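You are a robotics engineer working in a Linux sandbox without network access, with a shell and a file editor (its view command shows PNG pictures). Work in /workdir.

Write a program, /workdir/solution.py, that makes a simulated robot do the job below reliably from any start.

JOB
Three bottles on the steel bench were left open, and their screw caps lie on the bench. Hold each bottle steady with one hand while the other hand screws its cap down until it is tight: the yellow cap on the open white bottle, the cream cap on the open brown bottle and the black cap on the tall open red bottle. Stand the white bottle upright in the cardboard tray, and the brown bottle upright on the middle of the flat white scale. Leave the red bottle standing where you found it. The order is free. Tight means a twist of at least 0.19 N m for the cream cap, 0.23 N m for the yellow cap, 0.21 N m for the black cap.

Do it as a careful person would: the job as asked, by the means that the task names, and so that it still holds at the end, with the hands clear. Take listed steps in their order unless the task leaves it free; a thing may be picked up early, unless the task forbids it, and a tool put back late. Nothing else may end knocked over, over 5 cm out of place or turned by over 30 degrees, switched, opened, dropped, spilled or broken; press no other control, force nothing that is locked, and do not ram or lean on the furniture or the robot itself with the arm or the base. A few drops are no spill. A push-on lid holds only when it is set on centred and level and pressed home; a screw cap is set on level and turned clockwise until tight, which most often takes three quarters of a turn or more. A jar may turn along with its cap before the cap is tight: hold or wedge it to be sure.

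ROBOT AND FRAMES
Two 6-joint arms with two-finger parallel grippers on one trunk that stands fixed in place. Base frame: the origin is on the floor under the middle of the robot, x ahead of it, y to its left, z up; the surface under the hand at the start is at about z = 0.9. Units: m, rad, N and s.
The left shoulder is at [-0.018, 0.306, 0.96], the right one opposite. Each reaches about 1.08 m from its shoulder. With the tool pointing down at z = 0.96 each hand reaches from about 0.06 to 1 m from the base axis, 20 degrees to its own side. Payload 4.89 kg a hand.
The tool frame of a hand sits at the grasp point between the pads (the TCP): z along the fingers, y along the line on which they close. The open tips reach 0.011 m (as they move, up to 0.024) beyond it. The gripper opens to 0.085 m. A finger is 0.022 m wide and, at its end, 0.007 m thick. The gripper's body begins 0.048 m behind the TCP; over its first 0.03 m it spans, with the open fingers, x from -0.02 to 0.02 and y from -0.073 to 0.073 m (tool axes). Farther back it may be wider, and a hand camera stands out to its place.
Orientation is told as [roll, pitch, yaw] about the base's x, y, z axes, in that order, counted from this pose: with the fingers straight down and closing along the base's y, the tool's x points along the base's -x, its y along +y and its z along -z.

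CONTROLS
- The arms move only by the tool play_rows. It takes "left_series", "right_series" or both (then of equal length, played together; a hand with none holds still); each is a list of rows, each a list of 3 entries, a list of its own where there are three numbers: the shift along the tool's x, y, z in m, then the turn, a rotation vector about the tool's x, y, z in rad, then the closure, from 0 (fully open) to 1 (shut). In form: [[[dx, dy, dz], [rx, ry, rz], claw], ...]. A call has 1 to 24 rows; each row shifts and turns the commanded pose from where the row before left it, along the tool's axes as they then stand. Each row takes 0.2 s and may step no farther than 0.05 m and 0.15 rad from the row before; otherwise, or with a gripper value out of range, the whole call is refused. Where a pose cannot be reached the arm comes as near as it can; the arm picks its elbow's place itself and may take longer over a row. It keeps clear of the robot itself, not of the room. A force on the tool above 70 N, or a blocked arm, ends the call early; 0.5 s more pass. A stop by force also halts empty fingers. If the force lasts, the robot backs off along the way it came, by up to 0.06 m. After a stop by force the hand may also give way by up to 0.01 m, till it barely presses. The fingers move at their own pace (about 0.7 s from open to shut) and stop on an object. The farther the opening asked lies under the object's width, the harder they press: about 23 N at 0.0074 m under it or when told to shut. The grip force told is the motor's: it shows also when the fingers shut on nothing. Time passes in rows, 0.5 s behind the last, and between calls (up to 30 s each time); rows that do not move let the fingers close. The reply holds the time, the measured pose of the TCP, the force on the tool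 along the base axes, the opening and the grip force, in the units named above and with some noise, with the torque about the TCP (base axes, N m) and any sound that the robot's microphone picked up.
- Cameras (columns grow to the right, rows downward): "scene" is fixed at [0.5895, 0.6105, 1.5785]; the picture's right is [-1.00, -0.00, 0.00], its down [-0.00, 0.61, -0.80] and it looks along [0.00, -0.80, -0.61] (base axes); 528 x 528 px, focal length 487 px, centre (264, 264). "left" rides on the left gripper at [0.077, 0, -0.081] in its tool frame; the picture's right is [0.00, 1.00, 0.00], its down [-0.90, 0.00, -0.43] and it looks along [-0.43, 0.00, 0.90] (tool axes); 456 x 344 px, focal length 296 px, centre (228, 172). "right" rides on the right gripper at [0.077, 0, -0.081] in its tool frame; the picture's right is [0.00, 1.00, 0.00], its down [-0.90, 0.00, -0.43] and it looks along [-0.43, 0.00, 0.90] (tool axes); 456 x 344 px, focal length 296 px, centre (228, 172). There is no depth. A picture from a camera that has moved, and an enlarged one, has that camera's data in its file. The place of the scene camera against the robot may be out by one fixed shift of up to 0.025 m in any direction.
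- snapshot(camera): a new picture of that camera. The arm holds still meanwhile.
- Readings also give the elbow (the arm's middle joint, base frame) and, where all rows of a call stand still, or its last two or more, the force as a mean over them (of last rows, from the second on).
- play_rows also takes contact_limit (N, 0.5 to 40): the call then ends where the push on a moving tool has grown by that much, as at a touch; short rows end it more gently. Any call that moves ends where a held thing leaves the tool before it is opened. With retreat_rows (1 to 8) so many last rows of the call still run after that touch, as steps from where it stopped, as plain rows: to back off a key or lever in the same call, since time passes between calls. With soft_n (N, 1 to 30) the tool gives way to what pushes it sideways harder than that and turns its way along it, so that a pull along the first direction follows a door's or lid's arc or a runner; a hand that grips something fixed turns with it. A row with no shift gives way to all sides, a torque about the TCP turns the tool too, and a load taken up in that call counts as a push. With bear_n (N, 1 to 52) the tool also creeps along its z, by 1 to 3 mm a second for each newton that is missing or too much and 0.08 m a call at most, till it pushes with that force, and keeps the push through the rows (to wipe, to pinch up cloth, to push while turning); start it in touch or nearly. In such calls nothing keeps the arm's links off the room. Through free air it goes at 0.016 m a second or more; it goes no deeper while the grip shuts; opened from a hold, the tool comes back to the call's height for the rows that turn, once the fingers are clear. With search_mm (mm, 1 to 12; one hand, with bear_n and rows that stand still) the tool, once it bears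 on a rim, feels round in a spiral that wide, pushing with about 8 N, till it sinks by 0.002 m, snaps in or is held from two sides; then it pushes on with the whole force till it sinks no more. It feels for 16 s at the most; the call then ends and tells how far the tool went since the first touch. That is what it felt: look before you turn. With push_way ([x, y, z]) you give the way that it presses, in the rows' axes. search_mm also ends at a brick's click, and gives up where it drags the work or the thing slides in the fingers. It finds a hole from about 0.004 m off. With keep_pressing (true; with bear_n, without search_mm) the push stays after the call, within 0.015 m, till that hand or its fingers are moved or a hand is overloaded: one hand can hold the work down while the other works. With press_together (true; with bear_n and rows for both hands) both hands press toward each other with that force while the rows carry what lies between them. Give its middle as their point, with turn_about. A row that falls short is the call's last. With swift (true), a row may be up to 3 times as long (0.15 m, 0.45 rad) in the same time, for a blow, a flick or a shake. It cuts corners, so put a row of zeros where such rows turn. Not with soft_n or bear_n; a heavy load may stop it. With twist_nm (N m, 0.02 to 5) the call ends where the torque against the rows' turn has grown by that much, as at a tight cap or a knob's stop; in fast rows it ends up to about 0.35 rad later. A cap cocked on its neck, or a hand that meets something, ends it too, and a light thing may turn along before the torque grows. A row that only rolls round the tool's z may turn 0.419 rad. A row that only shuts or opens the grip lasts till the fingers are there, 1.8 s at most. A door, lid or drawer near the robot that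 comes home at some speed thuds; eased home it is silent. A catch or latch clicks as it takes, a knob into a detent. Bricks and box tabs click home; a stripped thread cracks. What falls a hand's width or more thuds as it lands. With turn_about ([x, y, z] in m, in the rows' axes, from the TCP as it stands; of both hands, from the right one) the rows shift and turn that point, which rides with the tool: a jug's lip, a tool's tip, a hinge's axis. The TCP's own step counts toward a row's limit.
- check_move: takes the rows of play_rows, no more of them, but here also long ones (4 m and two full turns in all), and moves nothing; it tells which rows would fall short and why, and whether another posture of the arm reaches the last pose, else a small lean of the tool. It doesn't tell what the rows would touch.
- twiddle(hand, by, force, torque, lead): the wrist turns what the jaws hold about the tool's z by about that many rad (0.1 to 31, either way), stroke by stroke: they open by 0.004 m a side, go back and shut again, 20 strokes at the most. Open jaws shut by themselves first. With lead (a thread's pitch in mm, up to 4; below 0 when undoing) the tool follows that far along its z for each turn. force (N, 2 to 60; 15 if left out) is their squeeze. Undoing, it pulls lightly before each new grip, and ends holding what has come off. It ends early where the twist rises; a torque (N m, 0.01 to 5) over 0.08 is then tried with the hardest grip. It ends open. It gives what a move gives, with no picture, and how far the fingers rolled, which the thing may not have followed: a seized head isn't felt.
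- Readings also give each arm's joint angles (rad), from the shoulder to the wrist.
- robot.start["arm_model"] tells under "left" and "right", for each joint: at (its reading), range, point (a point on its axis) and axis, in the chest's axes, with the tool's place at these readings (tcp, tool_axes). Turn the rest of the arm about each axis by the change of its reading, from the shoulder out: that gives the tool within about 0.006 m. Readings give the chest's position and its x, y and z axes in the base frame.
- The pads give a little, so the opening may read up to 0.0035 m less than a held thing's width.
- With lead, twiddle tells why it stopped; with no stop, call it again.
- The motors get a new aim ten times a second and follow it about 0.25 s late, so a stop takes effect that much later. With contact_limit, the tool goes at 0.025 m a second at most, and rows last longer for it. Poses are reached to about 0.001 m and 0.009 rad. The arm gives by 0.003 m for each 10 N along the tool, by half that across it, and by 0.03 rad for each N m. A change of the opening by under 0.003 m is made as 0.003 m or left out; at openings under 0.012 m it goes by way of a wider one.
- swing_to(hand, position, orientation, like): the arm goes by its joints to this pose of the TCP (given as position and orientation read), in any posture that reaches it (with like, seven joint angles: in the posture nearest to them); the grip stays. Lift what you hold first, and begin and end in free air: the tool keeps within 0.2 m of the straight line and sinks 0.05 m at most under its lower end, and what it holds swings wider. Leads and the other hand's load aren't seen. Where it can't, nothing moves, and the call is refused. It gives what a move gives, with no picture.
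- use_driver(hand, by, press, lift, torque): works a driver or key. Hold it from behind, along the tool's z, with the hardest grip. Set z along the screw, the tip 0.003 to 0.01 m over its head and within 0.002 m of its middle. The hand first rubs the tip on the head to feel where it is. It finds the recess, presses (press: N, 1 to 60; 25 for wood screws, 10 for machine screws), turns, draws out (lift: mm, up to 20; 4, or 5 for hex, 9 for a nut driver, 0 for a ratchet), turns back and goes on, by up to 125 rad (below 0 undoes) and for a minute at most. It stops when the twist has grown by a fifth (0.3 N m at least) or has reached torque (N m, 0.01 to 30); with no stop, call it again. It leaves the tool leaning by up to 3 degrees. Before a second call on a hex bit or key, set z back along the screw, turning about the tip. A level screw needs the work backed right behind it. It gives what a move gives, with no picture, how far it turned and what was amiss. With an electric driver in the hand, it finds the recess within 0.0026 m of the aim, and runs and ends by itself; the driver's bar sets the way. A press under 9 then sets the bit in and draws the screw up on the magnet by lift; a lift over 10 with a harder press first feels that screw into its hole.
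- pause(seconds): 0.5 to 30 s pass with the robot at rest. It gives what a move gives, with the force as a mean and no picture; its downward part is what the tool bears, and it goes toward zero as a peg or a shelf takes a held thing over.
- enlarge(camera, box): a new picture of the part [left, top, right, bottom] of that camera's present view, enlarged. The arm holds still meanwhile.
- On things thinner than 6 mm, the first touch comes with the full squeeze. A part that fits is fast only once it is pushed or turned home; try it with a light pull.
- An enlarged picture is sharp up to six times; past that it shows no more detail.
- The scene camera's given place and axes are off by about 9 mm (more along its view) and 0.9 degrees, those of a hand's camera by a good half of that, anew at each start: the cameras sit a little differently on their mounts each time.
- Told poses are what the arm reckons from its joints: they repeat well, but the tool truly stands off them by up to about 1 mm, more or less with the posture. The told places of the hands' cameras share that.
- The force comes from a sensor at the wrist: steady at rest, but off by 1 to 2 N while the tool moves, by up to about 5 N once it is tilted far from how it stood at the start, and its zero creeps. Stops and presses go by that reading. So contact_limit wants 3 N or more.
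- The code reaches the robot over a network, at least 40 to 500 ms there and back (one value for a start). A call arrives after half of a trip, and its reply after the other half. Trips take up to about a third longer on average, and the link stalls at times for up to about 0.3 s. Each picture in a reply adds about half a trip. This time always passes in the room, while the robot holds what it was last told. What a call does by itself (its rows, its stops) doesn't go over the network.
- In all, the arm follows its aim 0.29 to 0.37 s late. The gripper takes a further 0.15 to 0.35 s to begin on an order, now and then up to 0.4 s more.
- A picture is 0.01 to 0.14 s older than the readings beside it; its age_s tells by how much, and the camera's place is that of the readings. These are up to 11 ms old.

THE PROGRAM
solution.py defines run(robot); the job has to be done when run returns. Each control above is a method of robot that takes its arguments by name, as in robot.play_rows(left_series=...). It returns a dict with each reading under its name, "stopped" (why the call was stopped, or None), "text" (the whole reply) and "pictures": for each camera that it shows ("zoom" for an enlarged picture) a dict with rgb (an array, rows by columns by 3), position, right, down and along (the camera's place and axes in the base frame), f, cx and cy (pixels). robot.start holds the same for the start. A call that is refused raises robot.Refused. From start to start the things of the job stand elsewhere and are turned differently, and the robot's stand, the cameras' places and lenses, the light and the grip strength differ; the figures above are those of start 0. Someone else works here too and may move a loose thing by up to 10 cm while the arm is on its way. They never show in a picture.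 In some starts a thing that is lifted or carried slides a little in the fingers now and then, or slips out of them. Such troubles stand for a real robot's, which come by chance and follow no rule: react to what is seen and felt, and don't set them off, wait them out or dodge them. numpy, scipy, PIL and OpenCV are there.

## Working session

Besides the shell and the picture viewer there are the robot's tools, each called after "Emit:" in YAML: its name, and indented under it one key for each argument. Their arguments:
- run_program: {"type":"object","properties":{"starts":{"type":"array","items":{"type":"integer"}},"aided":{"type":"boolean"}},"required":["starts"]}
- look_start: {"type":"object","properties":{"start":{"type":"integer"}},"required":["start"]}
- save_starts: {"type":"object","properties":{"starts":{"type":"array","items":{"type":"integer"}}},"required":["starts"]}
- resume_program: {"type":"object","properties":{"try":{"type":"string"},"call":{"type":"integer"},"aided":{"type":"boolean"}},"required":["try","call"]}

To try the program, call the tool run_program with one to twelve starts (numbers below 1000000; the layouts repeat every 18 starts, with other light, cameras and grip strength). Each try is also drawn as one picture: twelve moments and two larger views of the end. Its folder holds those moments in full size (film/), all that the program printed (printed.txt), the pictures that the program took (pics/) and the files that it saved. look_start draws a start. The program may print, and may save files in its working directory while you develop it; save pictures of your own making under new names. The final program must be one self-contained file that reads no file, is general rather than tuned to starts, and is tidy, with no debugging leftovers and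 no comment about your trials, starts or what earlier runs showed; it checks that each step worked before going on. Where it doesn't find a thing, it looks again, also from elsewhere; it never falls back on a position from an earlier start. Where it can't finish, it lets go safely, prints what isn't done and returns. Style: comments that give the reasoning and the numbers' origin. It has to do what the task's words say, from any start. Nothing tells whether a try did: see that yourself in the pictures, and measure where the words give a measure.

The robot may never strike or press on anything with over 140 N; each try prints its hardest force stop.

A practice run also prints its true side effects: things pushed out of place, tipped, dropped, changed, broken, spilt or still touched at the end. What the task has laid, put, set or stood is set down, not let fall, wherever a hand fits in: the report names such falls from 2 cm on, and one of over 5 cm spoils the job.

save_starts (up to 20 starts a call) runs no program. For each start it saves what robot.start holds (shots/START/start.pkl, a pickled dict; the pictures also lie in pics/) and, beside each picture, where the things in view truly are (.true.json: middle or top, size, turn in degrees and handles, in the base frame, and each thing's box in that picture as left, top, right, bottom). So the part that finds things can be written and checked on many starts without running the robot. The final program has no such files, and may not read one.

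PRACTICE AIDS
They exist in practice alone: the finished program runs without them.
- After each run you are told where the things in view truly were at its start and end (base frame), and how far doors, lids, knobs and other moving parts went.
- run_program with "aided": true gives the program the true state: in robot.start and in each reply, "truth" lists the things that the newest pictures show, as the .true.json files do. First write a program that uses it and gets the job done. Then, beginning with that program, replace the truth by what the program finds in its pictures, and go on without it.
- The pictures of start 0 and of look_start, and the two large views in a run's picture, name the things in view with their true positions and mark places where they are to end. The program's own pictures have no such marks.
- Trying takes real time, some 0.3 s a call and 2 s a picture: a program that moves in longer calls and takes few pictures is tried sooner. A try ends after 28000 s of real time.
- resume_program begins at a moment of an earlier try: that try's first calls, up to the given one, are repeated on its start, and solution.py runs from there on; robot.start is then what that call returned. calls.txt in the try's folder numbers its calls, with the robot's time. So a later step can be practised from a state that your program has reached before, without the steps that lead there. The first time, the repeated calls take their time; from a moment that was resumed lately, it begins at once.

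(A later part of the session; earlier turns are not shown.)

```bash
cd /workdir; ls; ls dev; wc -l dev/p*.py solution.py
```

```text
dev
pics
runs
shots
solution.py
start0
v001.png
v002.png
views.pkl
aided1.py
base.py
bestof.py
data.py
evalfind.py
evallook.py
evalneck.py
evalpin.py
fake.py
feas.py
grips.py
layouts.py
m_left0.png
m_left1.png
m_right0.png
m_right1.png
m_scene0.png
m_scene1.png
m_scene2.png
mk.sh
montage.py
off.py
old
overlay.py
p1_geom.py
p2_vision.py
p3_motion.py
p3b_eyes.py
p3b_eyes_aided.py
p4_job.py
p9_dev.py
padcal.pkl
padcal.py
padfit.py
padsum.py
plans.py
plotfind.py
prof.py
rect.py
refcal.pkl
refcal.py
rep.sh
s107.py
shapefit.py
showfind.py
state.py
t.png
t2.png
t3.png
tile.py
tiltfit.py
twocal.pkl
twocal.py
vis.py
x1.py
x2.py
xx.py
   256 dev/p1_geom.py
   304 dev/p2_vision.py
   229 dev/p3_motion.py
   188 dev/p3b_eyes.py
    94 dev/p3b_eyes_aided.py
   648 dev/p4_job.py
    99 dev/p9_dev.py
    15 dev/padcal.py
    23 dev/padfit.py
    10 dev/padsum.py
    13 dev/plans.py
     9 dev/plotfind.py
     8 dev/prof.py
  1724 solution.py
  3620 total
```

```bash
cd /workdir; cat dev/p1_geom.py dev/p2_vision.py
```

```text
"""Screw the caps onto three bottles with two hands, and stand two of the bottles in their places.

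For each bottle one hand fetches the cap and the other takes hold of the body. The first hand
feels the cap onto the neck and turns it until its wrist reads more than the twist asked for.
The bottle is then carried low to its place, set down by touch and looked at. Everything is
found in the hand cameras' pictures, by fitting the known outline of each thing to the edges.
A step that doesn't work out raises a Setback; the hands then let go safely, the bench is
looked over again and the job goes on from what is seen.

Two kinds of arrays run through the program, both in the base frame, in m and rad:
  pose   (x, y, z, yaw, lean) of a hand's TCP. At lean 0 the fingers point down; a positive lean
         swings them up toward the heading that the yaw gives. They always close on a level line.
  place  (x, y, yaw, foot, tilt) of a thing: the middle of its foot, that point's height over the
         bench, and how far its top is tipped toward the yaw's heading (0 for one that stands).
"""
import contextlib
import functools
import itertools
from collections import namedtuple

import cv2
import numpy as np
from scipy import ndimage, optimize
from scipy.spatial import ConvexHull
from scipy.spatial.distance import cdist
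from scipy.spatial.transform import Rotation

# ---------------------------------------------------------------------------------------------
# The things and the robot
# ---------------------------------------------------------------------------------------------

BENCH = 0.9  # height of the bench top, as the job gives it
QUARTER = np.pi / 2

# Sizes as measured on the things. radius and thin are half the body's two widths (only the red
# bottle is flat) and neck is the neck's radius. outline wraps the bottle in upright prisms
# (top, half length, half width) that the arms keep clear of. tight is the job's twist in N m.
Bottle = namedtuple("Bottle", "cap goal height radius thin neck outline")
Cap = namedtuple("Cap", "height radius tight")
BOTTLES = {
    "white": Bottle("yellow", "tray", 0.197, 0.034, 0.034, 0.0122,
                    ((0.155, 0.034, 0.034), (0.175, 0.027, 0.027), (0.200, 0.015, 0.015))),
    "brown": Bottle("cream", "scale", 0.185, 0.034, 0.034, 0.012,
                    ((0.142, 0.034, 0.034), (0.164, 0.028, 0.028), (0.188, 0.015, 0.015))),
    "red": Bottle("black", None, 0.266, 0.056, 0.029, 0.015,
                  ((0.195, 0.056, 0.029), (0.225, 0.049, 0.027), (0.238, 0.032, 0.022),
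                   (0.269, 0.019, 0.019))),
}
CAPS = {"yellow": Cap(0.022, 0.015, 0.23), "cream": Cap(0.019, 0.015, 0.19),
        "black": Cap(0.028, 0.0185, 0.21)}
LOOSE = BOTTLES | CAPS
TITLES = ({name: f"the {name} bottle" for name in BOTTLES} | {name: f"the {name} cap" for name in CAPS}
          | {"tray": "the tray", "scale": "the scale"})
TRAY_HALF, TRAY_RIM, TRAY_FLOOR = (0.0825, 0.12), 0.055, 0.004
# The scale's place is the middle of its weighing plate, which lies PAN_SHIFT behind the middle
# of its case because the display takes up the front.
SCALE_HALF, SCALE_TOP, PAN_SHIFT = (0.11, 0.085), 0.018, 0.018

# From the robot's description: the full opening, the hand camera's place in the tool frame, and
# the tool's axes at orientation zero.
OPEN = 0.085
CAMERA = np.array([0.077, 0.0, -0.081])
FINGERS_DOWN = np.diag([-1.0, 1.0, -1.0])


def wrap(angle):
    return (angle + np.pi) % (2 * np.pi) - np.pi


def heading(yaw):
    return np.array([np.cos(yaw), np.sin(yaw)])


def apart(a, b):
    """Distance along the bench between two places, poses or points."""
    return float(np.linalg.norm(a[:2] - b[:2]))


def frames(poses):
    """The tool's x, y and z axes, as columns, for one pose or many."""
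    poses = np.asarray(poses, float)
    (cy, sy), (cl, sl) = heading(poses[..., 3]), heading(poses[..., 4])
    x = np.stack([-cy * cl, -sy * cl, -sl], -1)
    y = np.stack([-sy, cy, 0 * cy], -1)
    z = np.stack([cy * sl, sy * sl, -cl], -1)
    return np.stack([x, y, z], -1)


def shifted(pose, up=0.0, back=0.0):
    return pose + [*(-back * heading(pose[3])), up, 0, 0]


def withdrawn(pose, by):
    """The pose drawn back along the fingers."""
    return pose - [*(by * frames(pose)[:, 2]), 0, 0]


def placed(points, place):
    """Points of a thing, given from its foot with z along its axis, in the base frame."""
    x, y, yaw, foot, tilt = place
    (cy, sy), (ct, st) = heading(yaw), heading(tilt)
    return points @ np.array([[ct * cy, ct * sy, -st], [-sy, cy, 0], [st * cy, st * sy, ct]]) + (x, y, BENCH + foot)


def on_axis(place, height):
    return placed(np.array([0, 0, height]), place)


def through(point, height, yaw, tilt):
    """The place of a thing whose axis, at this height over its foot, passes through the point."""
    x, y, foot = point - on_axis((0, 0, yaw, 0, tilt), height)
    return np.array([x, y, yaw, foot, tilt])


def hand_balls(width):
    """Balls (x, y, z, radius in the tool frame) that fill out a hand at this opening.

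    The fingers and the body's front follow the robot's description; the knuckles, the camera
    with its bracket, the plug opposite and the wrist are measured on pictures of the hand.
    """
    # The fingers swing on links, so their tips reach farther as they close.
    half, tip = width / 2, np.interp(width, (0.0, 0.03, 0.045, 0.068, OPEN), (0.024, 0.0235, 0.022, 0.017, 0.011))
    balls = [(0, 0, -0.09, 0.03), (0.081, 0, -0.099, 0.021), (0.052, 0, -0.114, 0.012)]
    balls += [(0, 0, -back, 0.041) for back in np.arange(0.125, 0.28, 0.03)]
    for side in (-1, 1):
        balls += [(0, side * (half + 0.015), tip - 0.056, 0.018),
                  (0, side * (0.036 + 0.45 * half), -0.058, 0.019),
                  (0, side * (0.048 + 0.12 * half), -0.078, 0.02),
                  (0, side * 0.018, -0.068, 0.021),
                  (-0.041, side * 0.008, -0.096, 0.016), (-0.041, side * 0.008, -0.112, 0.016)]
    balls += [(0, side * (half + 0.004), tip - back, 0.011) for side in (-1, 1) for back in (0.011, 0.024, 0.037)]
    return np.array(balls)


def load_balls(name, place, pose):
    """Balls in the tool frame that fill out a thing which a hand at this pose takes from this place."""
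    thing = LOOSE[name]
    if name in CAPS:
        balls = [(0, 0, thing.height / 2, thing.radius)]
    else:
        # A stack of balls up the body, and a wreath of small ones for the rim of the foot.
        thin, columns = thing.thin, {thing.thin - thing.radius, thing.radius - thing.thin}
        balls = [(x, 0, z, thin) for x in columns for z in np.arange(thin, thing.height - thin, 0.03)]
        balls += [(*((thin - 0.008) * heading(way) + (x, 0)), 0.008, 0.008)
                  for x in columns for way in np.arange(8) * np.pi / 4]
    balls = np.array(balls)
    return np.column_stack([(placed(balls[:, :3], place) - pose[:3]) @ frames(pose), balls[:, 3]])


class Linkage:
    """Where an arm's links lie for a pose of its hand, since the robot doesn't mind the room.

    The shoulder pans, the next three joints bend in one upright plane with the elbow up, and two
    more point and roll the tool, so there is a closed form. The lengths come from arm_model.
    """

    # In what balls() returns, the arm's balls come first, then the hand's with the six of the
    # finger ends last, then the load's.
    FOREARM, ARM = slice(8, 17), 22
    BULKY = ARM + len(hand_balls(OPEN)) - 6

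    def __init__(self, model, chest):
        point, axis = np.array(model["point"]), np.array(model["axis"])
        tool_z = np.array(model["tool_axes"][2])
        across = axis[1]

        def between(a, b, way):
            return np.linalg.norm(np.cross(point[a] - point[b], way))

        self.base = point[0] + chest
        self.upper, self.fore = between(3, 1, across), between(4, 3, across)
        self.offset = (point[5] - point[0]) @ across
        self.wrist = between(6, 5, tool_z)
        self.tool = (np.array(model["tcp"]) - point[5]) @ tool_z

    def pan(self, wrist_xy):
        """The heading of the arm's plane, and how far out in that plane the wrist stands."""
        way = np.asarray(wrist_xy) - self.base[:2]
        out = np.sqrt(np.maximum((way ** 2).sum(-1) - self.offset ** 2, 1e-6))
        return np.arctan2(way[..., 1], way[..., 0]) - np.arctan2(self.offset, out), out

    def balls(self, poses, shape):
        """Centres and radii of balls that fill out arm and hand, and each pose's slack in m."""
        poses = np.atleast_2d(poses)
        axes = frames(poses)
        z = axes[:, :, 2]
        centre = poses[:, :3] - self.tool * z
        pan, out = self.pan(centre[:, :2])
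        ahead = np.stack([np.cos(pan), np.sin(pan), 0 * pan], -1)
        across = np.stack([-np.sin(pan), np.cos(pan), 0 * pan], -1)
        link = np.cross(z, across)
        bend = np.linalg.norm(link, axis=1)
        link /= np.maximum(bend, 1e-6)[:, None]
        knee = centre - self.wrist * link
        side = self.offset * across
        wrist = knee - side
        r, h = ((wrist - self.base) * ahead).sum(1), wrist[:, 2] - self.base[2]
        span = np.hypot(r, h)
        rise = np.arctan2(h, r) + np.arccos(np.clip(
            (self.upper ** 2 + span ** 2 - self.fore ** 2) / (2 * self.upper * span), -1, 1))
        elbow = self.base + self.upper * (np.cos(rise)[:, None] * ahead + np.outer(np.sin(rise), (0, 0, 1)))
        # The slack is the nearest of the arm's limits: stretched, folded, the tool along the
        # bending axes, and the last joint 0.09 rad short of its stop. Angles count 0.3 m a rad.
        slack = np.minimum.reduce([self.upper + self.fore - span, span - 0.2, out - 0.2,
                                   (bend - 0.3) * 0.3, (2.96 - np.abs(poses[:, 3] - pan)) * 0.3])
        # Radii of the upper arm, the forearm and the wrist's housings, measured on pictures.
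        parts = [(self.base + side + (elbow - self.base) * t, 0.062) for t in np.linspace(0.2, 1, 6)]
        parts += [(elbow + side / 2, 0.062), (elbow, 0.062)]
        parts += [(elbow + (wrist - elbow) * t, 0.045) for t in np.linspace(0.125, 1, 8)]
        parts += [(wrist - 0.025 * np.sign(self.offset) * across, 0.045),
                  (wrist + side / 3, 0.043), (wrist + side * 2 / 3, 0.043)]
        parts += [(knee + link * t, 0.045) for t in (-0.025, 0.015, 0.055)]
        centres = np.concatenate([np.stack([p for p, _ in parts], 1),
                                  poses[:, None, :3] + np.einsum("nij,mj->nmi", axes, shape[:, :3])], 1)
        return centres, np.concatenate([[radius for _, radius in parts], shape[:, 3]]), slack


def prisms(name, place):
    """A thing as upright prisms on the bench: (x, y, yaw, half length, half width, corner radius, top)."""
    x, y, yaw, foot, tilt = place
    if tilt:
        thing = LOOSE[name]
        top = on_axis(place, 0.8 * thing.height)[2] + thing.radius - BENCH
        return [(*on_axis(place, thing.height / 2)[:2], yaw, thing.height / 2, thing.radius, 0.0, top)]
    if name in BOTTLES:
        return [(x, y, yaw, a, b, b if a == b else 0.02, foot + top) for top, a, b in BOTTLES[name].outline]
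    if name in CAPS:
        radius = CAPS[name].radius
        return [(x, y, yaw, radius, radius, radius, foot + CAPS[name].height)]
    if name == "scale":  # its button stands 3 mm proud and must not be pressed
        return [(*(place[:2] - PAN_SHIFT * heading(yaw)), yaw, *SCALE_HALF, 0.02, SCALE_TOP + 0.003)]
    a, b = TRAY_HALF
    walls = [(*(place[:2] + side * a * heading(yaw)), yaw, 0.003, b) for side in (-1, 1)]
    walls += [(*(place[:2] + side * b * heading(yaw + QUARTER)), yaw, a, 0.003) for side in (-1, 1)]
    return [(*wall, 0.0, TRAY_RIM) for wall in walls]


def distance(points, solids):
    """How far each point is from the nearest prism; below zero inside one."""
    least = np.full(points.shape[:-1], 1.0)
    for x, y, yaw, a, b, corner, top in solids:
        dx, dy = points[..., 0] - x, points[..., 1] - y
        u = np.abs(dx * np.cos(yaw) + dy * np.sin(yaw)) - a + corner
        v = np.abs(dy * np.cos(yaw) - dx * np.sin(yaw)) - b + corner
        flat = np.hypot(np.maximum(u, 0), np.maximum(v, 0)) + np.minimum(np.maximum(u, v), 0) - corner
        high = points[..., 2] - BENCH - top
        least = np.minimum(least, np.hypot(np.maximum(flat, 0), np.maximum(high, 0))
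                           + np.minimum(np.maximum(flat, high), 0))
    return least


def outside(name, place, xy):
    """How far points lie outside the tray's or the scale's rectangle; below zero within it."""
    half, shift = (TRAY_HALF, 0.0) if name == "tray" else (SCALE_HALF, PAN_SHIFT)
    local = (xy - place[:2]) @ heading(place[2] + np.array([0, QUARTER])) + (shift, 0)
    return (np.abs(local) - half).max(-1)


# ---------------------------------------------------------------------------------------------
# Finding things in one picture
# ---------------------------------------------------------------------------------------------

# Each thing as convex parts, measured on pictures of it. A part is a list of level rings in mm:
# (height, radius), or (height, half length, half width, power), where power 2 is an ellipse and
# a high power a rectangle. The tray counts as a block, since only its outer edges are used.
SHAPES = {
    "white": [[(0, 28), (4, 31.7), (12, 34.4), (100, 34.2), (115, 27)],
              [(115, 26), (129, 33.2), (153, 32.5), (165, 25), (175, 14)], [(175, 13), (197, 12.7)]],
    "brown": [[(0, 28), (12, 34), (130, 33.5), (135, 32), (148, 28), (158, 21), (167, 13)], [(167, 12), (185, 12)]],
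    "red": [[(0, 55, 24, 3), (25, 56, 29, 3.2), (179, 56, 29, 3), (194, 51.5, 28, 3), (220, 41, 24.5, 2.6), (238, 18)],
            [(238, 15), (266, 14.7)]],
    "yellow": [[(0, 15), (22, 15)]],
    "cream": [[(0, 15), (19, 15)]],
    "black": [[(0, 18.3), (28, 18.3)]],
    "tray": [[(0, 82.5, 120, 200), (55, 82.5, 120, 200)]],
    "scale": [[(13, 110, 85, 12), (18, 109, 85, 12)]],
}
# Each thing's colour, and discs (height, radius in mm) inside it that look mostly that colour
# from any side. For the bottles they lie above the labels.
PATCHES = {
    "white": ("pale", (110, 27), (145, 31), (170, 16)),
    "brown": ("brown", (115, 32), (145, 29), (175, 12)),
    "red": ("red", (150, 32), (190, 30), (225, 22)),
    "yellow": ("yellow", (18, 15)),
    "cream": ("pale", (16, 15)),
    "black": ("black", (20, 18)),
    "tray": ("card", (30, 100)),
    "scale": ("pale", (18, 90)),
}
NOT_ROUND = ("red", "tray", "scale")
# The edges of a finger's pad that its own camera sees: ends (x, y, z) in mm in the tool frame,
# with y counted outward from the open jaw's face, measured on pictures of the open hand.
PAD_EDGES = np.array([[(11, 1.25, 7), (11, 1.25, -27.6)], [(11, 6.45, 7), (11, 6.45, -27.6)],
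                      [(11, 1.25, 7), (11, 6.45, 7)], [(7.6, 1.25, -27.6), (7.6, 6.45, -27.6)]])

# match runs up to 1 for an outline that has a clean edge all round, and seen is the share of the
< truncated lines 297-307 >
...  circle = heading((np.arange(48) + 0.5) * np.pi / 24).T
    flat = np.sign(circle) * np.abs(circle) ** (2 / power) * (a, b or a)
    return np.column_stack([flat, np.full(48, height)]) / 1000


def convex_parts(name, capped=False):
    parts = [np.vstack([ring(*sizes) for sizes in part]) for part in SHAPES[name]]
    if capped:  # the top of a cap that is on stands 4 mm over the bottle's mouth
        cap = BOTTLES[name].cap
        parts.append(convex_parts(cap)[0] + [0, 0, BOTTLES[name].height + 0.004 - CAPS[cap].height])
    if name == "scale":
        parts[0] -= [PAN_SHIFT, 0, 0]
    return parts


def ramp(value, zero, one):
    return np.clip((value - zero) / (one - zero), 0, 1)


class View:
    """A hand camera's picture, with its edges, its colours and what of the robot hides it.

    A mount is how the camera sits off its told place: a shift and a rotation vector, in its axes.
    """

    def __init__(self, picture, mount, balls):
        self.told = np.array(picture["position"]), np.array([picture[key] for key in ("right", "down", "along")])
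        self.focal = picture["f"]
        self.centre = np.array([picture["cx"], picture["cy"]]) - 0.5  # OpenCV counts from a pixel's middle
        self.size = np.array(picture["rgb"].shape[1::-1])
        self.aim(mount)
        # The balls of the camera's own housing would hide everything.
        self.balls = balls[np.linalg.norm(balls[:, :3] - self.eye, axis=1) > balls[:, 3] + 0.025]
        rgb = cv2.GaussianBlur(picture["rgb"].astype(np.float32), (0, 0), 0.8)
        self.edges = self.edge_map(rgb)
        self.colours = self.colour_maps(rgb)

    def aim(self, mount):
        position, axes = self.told
        self.eye = position + mount[:3] @ axes
        self.axes = Rotation.from_rotvec(mount[3:]).as_matrix() @ axes

    @staticmethod
    def edge_map(rgb):
        """For each pixel, the cosine and sine of twice the edge's direction, times its weight.

        The doubled angle makes dark on light and light on dark alike. The weight is taken against
        the strongest edge nearby and against the grain, so that the light doesn't matter and a
        black cap on the dark bench counts nearly as much as a white one.
        """
        root = np.sqrt(rgb + 8)  # evens out the grain between dark and light
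        grey = root.mean(2, keepdims=True)
        layers = np.dstack([grey, 1.5 * cv2.GaussianBlur(root - grey, (0, 0), 0.7)])
        gx, gy = (cv2.Sobel(layers, cv2.CV_32F, dx, 1 - dx) for dx in (1, 0))
        xx, yy, xy = (gx * gx).sum(2), (gy * gy).sum(2), (gx * gy).sum(2)
        strongest = cv2.dilate(xx + yy, np.ones((5, 5))) + 3 * np.median(xx + yy)
        return np.dstack([xx - yy, 2 * xy]) / strongest[..., None]

    @staticmethod
    def colour_maps(rgb):
        """How much each pixel is of each colour, from 0 to 1.

        Logarithms of the channels' ratios don't change with the brightness. The ramps bracket the
        things' colours widely enough for a colour cast; they only propose, and the outline decides.
        """
        r, g, b = np.log(rgb + 8).transpose(2, 0, 1)
        red, yellow, light = r - g, g - b, (r + g + b) / 3
        around = np.log(cv2.medianBlur(np.exp(light).clip(0, 255).astype(np.uint8), 151).astype(np.float32))
        return {"yellow": ramp(yellow, 0.12, 0.3) * ramp(red / np.maximum(yellow, 0.1), 0.35, 0.22),
                "card": ramp(yellow, 0.12, 0.28) * ramp(np.abs(red / np.maximum(yellow, 0.1) - 0.55), 0.4, 0.27),
                "red": ramp(red - 2 * yellow, 0.12, 0.35) * ramp(red, 0.1, 0.25) * ramp(light, 3.3, 3.8),
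                "brown": ramp(red - 0.7 * yellow, 0.03, 0.2) * ramp(light, 4.2, 3.8),
                "pale": ramp(np.maximum(red, yellow), 0.3, 0.2) * ramp(light, 4.5, 4.95),
                "black": ramp(light - around, 0.3, -0.2) * ramp(np.maximum(red, yellow / 2), 0.25, 0.12)}

    def project(self, points):
        local = (points - self.eye) @ self.axes.T
        return self.centre + self.focal * local[..., :2] / np.maximum(local[..., 2:], 0.01)

    def read(self, image, points):
        return cv2.remap(image, self.project(points).astype(np.float32), None, cv2.INTER_LINEAR)

    def shows(self, points, solids):
        """Which points are in the picture, with neither the robot nor a prism in front of them."""
        pixels = self.project(points)
        rays, centres = points - self.eye, self.balls[:, :3] - self.eye
        along = np.clip(rays @ centres.T / (rays ** 2).sum(1, keepdims=True), 0, 1)
        clear = np.linalg.norm(along[..., None] * rays[:, None] - centres, axis=2) > self.balls[:, 3]
        steps = points - np.linspace(0.02, 0.7, 14)[:, None, None] * rays
        low, high = steps.min((0, 1), initial=9), steps.max((0, 1), initial=-9)
        solids = [solid for solid in solids if np.linalg.norm(np.clip(solid[:2], low[:2], high[:2]) - solid[:2])
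                  < np.hypot(*solid[3:5]) and BENCH + solid[6] > low[2]]
        return (((pixels > 2) & (pixels < self.size - 3)).all(1) & clear.all(1)
                & (distance(steps, solids) > -0.002).all(0))

    def outline(self, parts, place):
        """About 100 points along a thing's outline and top rim, and the outline's normals there."""
        parts = [placed(part, place) for part in parts]
        top = parts[-1][-48:]
        if (self.eye - top[0]) @ (on_axis(place, 1) - on_axis(place, 0)) > 0.05:
            parts.append(top)
        hulls = [ConvexHull(self.project(part)) for part in parts]
        spacing = max(hull.area for hull in hulls) / 100  # a flat hull's "area" is its perimeter
        points, normals = [], []
        for part, hull in zip(parts, hulls):
            corners = np.append(hull.vertices, hull.vertices[0])
            sides = np.diff(hull.points[corners], axis=0)
            run = np.append(0, np.cumsum(np.linalg.norm(sides, axis=1)))
            marks = np.arange(spacing / 2, run[-1], spacing)
            spots = np.column_stack([np.interp(marks, run, part[corners, k]) for k in range(3)])
            pixels = self.project(spots)
            outer = np.ones(len(marks), bool)
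            for other in hulls:
                if other is not hull and part is not top:
                    outer &= (pixels @ other.equations[:, :2].T + other.equations[:, 2]).max(1) > 0.3
            points.append(spots[outer])
            normals.append(np.arctan2(-sides[:, 0], sides[:, 1])[np.searchsorted(run, marks) - 1][outer])
        return np.vstack(points), np.concatenate(normals)

    def match(self, edges, points, normals, shifts):
        """For each shift of the points, the sum of the edges under them that run along the outline."""
        x, y, depth = (np.float32(self.axes @ (points - self.eye).T)[:, None]
                       + np.float32(self.axes @ shifts.T)[:, :, None])
        scale, centre = np.float32(self.focal) / np.maximum(depth, 0.01), np.float32(self.centre)
        under = cv2.remap(edges, centre[0] + x * scale, centre[1] + y * scale, cv2.INTER_LINEAR)
        return under.reshape(len(shifts), -1) @ np.float32(heading(2 * normals).T.ravel())

    def candidates(self, name, tilt, centre, reach, solids):
        """Spots within reach of the centre where the thing's colour shows in its size, the best first."""
        colour, *discs = PATCHES[name]
        if tilt and name in BOTTLES:
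            discs = [(34, 30)]  # the axis of a lying bottle is one radius up
        cell = 0.003 if name in CAPS else 0.006
        ticks = np.arange(-reach - 0.1, reach + 0.1, cell)
        grid = np.stack(np.meshgrid(centre[0] + ticks, centre[1] + ticks, [BENCH]), -1)[:, :, 0]
        score = 0
        for height, radius in np.array(discs) / 1000:
            # In a plan of the picture at the disc's height, the disc is round and of its true size.
            plan = self.read(self.colours[colour], grid + [0, 0, height])
            span = int(1.6 * radius / cell) + 1
            out = np.hypot(*np.mgrid[-span:span + 1, -span:span + 1]) * cell / radius
            inner, outer = out < 0.9, (out > 1.25) & (out < 1.6)
            score += cv2.filter2D(plan, -1, inner / inner.sum() - 0.5 * outer / outer.sum()) / len(discs)
        wanted = (score > 0.15) & (np.linalg.norm(grid[..., :2] - centre[:2], axis=2) <= reach)
        if name in CAPS and wanted.any():
            # Shadows and glare on the steel share the caps' colours, but lack their round rim.
            rim = self.project(grid[wanted][:, None] + ring(*SHAPES[name][0][-1])[::3])
            runs = np.roll(rim, 1, 1) - np.roll(rim, -1, 1)
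            normals = 2 * np.arctan2(-runs[..., 0], runs[..., 1])
            edges = np.vstack([cv2.remap(self.edges, rows.astype(np.float32), None, cv2.INTER_LINEAR)
                               for rows in np.array_split(rim, 1 + len(rim) // 30000)])  # remap's limit
            score[wanted] = (edges[..., 0] * np.cos(normals) + edges[..., 1] * np.sin(normals)).mean(1)
        score[~wanted] = 0
        peaks = (score == ndimage.maximum_filter(score, 9)) & (score > 0.1)
        spots = grid[peaks][np.argsort(-score[peaks])]
        return spots[self.shows(spots + [0, 0, discs[0][0] / 1000], solids), :2]

    def fit(self, name, parts, place, solids, reach, yaws):
        """Slide and turn the thing on the bench, from coarse to fine, until its outline matches best."""
        pixel = np.linalg.norm(placed(parts[-1], place).mean(0) - self.eye) / self.focal
        middle, best = parts[-1][-1, 2] / 2, UNSEEN
        for half, step, turns in ((max(reach, 6 * pixel), 1.5 * pixel, yaws - place[2]),
                                  (4 * pixel, 0.7 * pixel, np.radians(np.arange(-4, 5))),
                                  (0.6 * pixel, 0.15 * pixel, np.radians((-0.5, 0, 0.5)))):
            ticks = np.arange(-round(half / step), round(half / step) + 1) * step
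            shifts = np.stack(np.meshgrid(ticks, ticks, [0.0]), -1).reshape(-1, 3)
            sightings = []
            for turn in turns if name in NOT_ROUND or place[4] else [0.0]:
                turned = through(on_axis(place, middle), middle, place[2] + turn, place[4])
                points, normals = self.outline(parts, turned)
                seen = self.shows(points, solids)
                if seen.mean() < 0.3:
                    continue
                # A part of an outline matches by chance more easily, so the root marks it down.
                points, normals = points[seen], normals[seen]
                match = self.match(self.edges, points, normals, shifts) / (len(seen) * np.sqrt(seen.mean()))
                shift = shifts[match.argmax()]
                sightings.append(Sighting(turned + [*shift, 0, 0], match.max(), seen.mean(), points + shift, normals))
            best = best_of(sightings)
            if best is UNSEEN:
                return UNSEEN
            place = best.place
        return best if self.filled(name, place, solids) > 0.2 else UNSEEN

    def filled(self, name, place, solids):
        """How much of the thing's colour there is where it would stand."""
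        colour, *discs = PATCHES[name]
        points = placed(np.vstack([ring(height, share * radius)[::4] for height, radius in discs
                                   for share in (0.3, 0.7)]), place)
        seen = self.shows(points, solids)
        return self.read(self.colours[colour], points[None])[0] @ seen / (seen.sum() + 1)

    def held_tilt(self, parts, pivot, height, yaw):
        """How far a bottle that was taken at this height has turned between the pads, which are at the pivot."""
        play = np.array([(*(side * heading(yaw + QUARTER) + fore * heading(yaw)), 0)
                         for side in (-0.001, 0, 0.001) for fore in (-0.002, 0, 0.002)])
        tilts = np.radians(np.arange(-40, 41, 2))
        scores = np.zeros(len(tilts))
        for (index, tilt), slid in itertools.product(enumerate(tilts), (0, 0.01, 0.02, 0.03)):
            points, normals = self.outline(parts, through(pivot, height + slid, yaw, tilt))
            seen = self.shows(points, [])
            if seen.any():
                match = self.match(self.edges, points[seen], normals[seen], play).max() / (seen.sum() + 10)
                scores[index] = max(scores[index], match)
        # Up to 6 degrees are harmless, and turning a bottle that hangs straight would tip it
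        # over, so a larger tilt has to match clearly better.
        straight = scores[np.abs(tilts) < np.radians(7)].max()
        return tilts[scores.argmax()] if scores.max() > straight + 0.05 else 0.0

    def pad_offset(self, pose, axes, width, earlier):
        """The camera's shift on its mount, from where the open pads show in this and an earlier view.

        The pads stay put in both pictures while the bench behind them changes, so the sum of the
        two brings them out. The search goes 14 mm to each side and twice that along the view,
        about three times the error that the robot's description gives.
        """
        lines = np.array([[(x, side * (width / 2 + y), z) for x, y, z in line]
                          for line in PAD_EDGES / 1000 for side in (-1, 1)]) @ axes.T + pose[:3]
        points = np.linspace(lines[:, 0], lines[:, 1], 10)[1:-1].reshape(-1, 3)
        runs = np.diff(self.project(lines), axis=1)[:, 0]
        normals = np.tile(np.arctan2(-runs[:, 0], runs[:, 1]), 8)
        offset, edges = np.zeros(3), self.edges + earlier.edges
        for count, step in ((24, 0.0006), (5, 0.00015)):
            ticks = np.arange(-count, count + 1) * step
            offsets = offset + np.stack(np.meshgrid(ticks, ticks, 2 * ticks), -1)
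            match = np.array([self.match(edges, points, normals, -sheet.reshape(-1, 3) @ self.axes)
                              for sheet in offsets])
            offset = offsets.reshape(-1, 3)[match.argmax()]
        return offset


def turned_mount(looks, mount):
    """The camera's turn on its mount, and the thing's x and y, from two looks at it from opposite sides.

    A turn of the camera throws the two sightings apart in opposite ways, so it can be solved for.
    It is taken about the pads, since their place in the picture is already right.
    """
    pads = np.array([0, 0.029, 0.092])  # the middle of PAD_EDGES in the camera's axes
    marks = [view.project(sighting.points) for view, sighting in looks]

    def turned(guess):
        turn = np.append(guess[:2], 0)
        return np.append(pads - Rotation.from_rotvec(-turn).apply(pads - mount[:3]), turn)

    def misfit(guess):
        errors = []
        for (view, sighting), pixels in zip(looks, marks):
            view.aim(turned(guess))
            off = view.project(sighting.points + [*(guess[2:] - sighting.place[:2]), 0]) - pixels
            errors.append((off * heading(sighting.normals).T).sum(1))
        return np.concatenate(errors)

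    solved = optimize.least_squares(misfit, [0, 0, *looks[0][1].place[:2]], x_scale=0.01).x
    return turned(solved), solved[2:]
```

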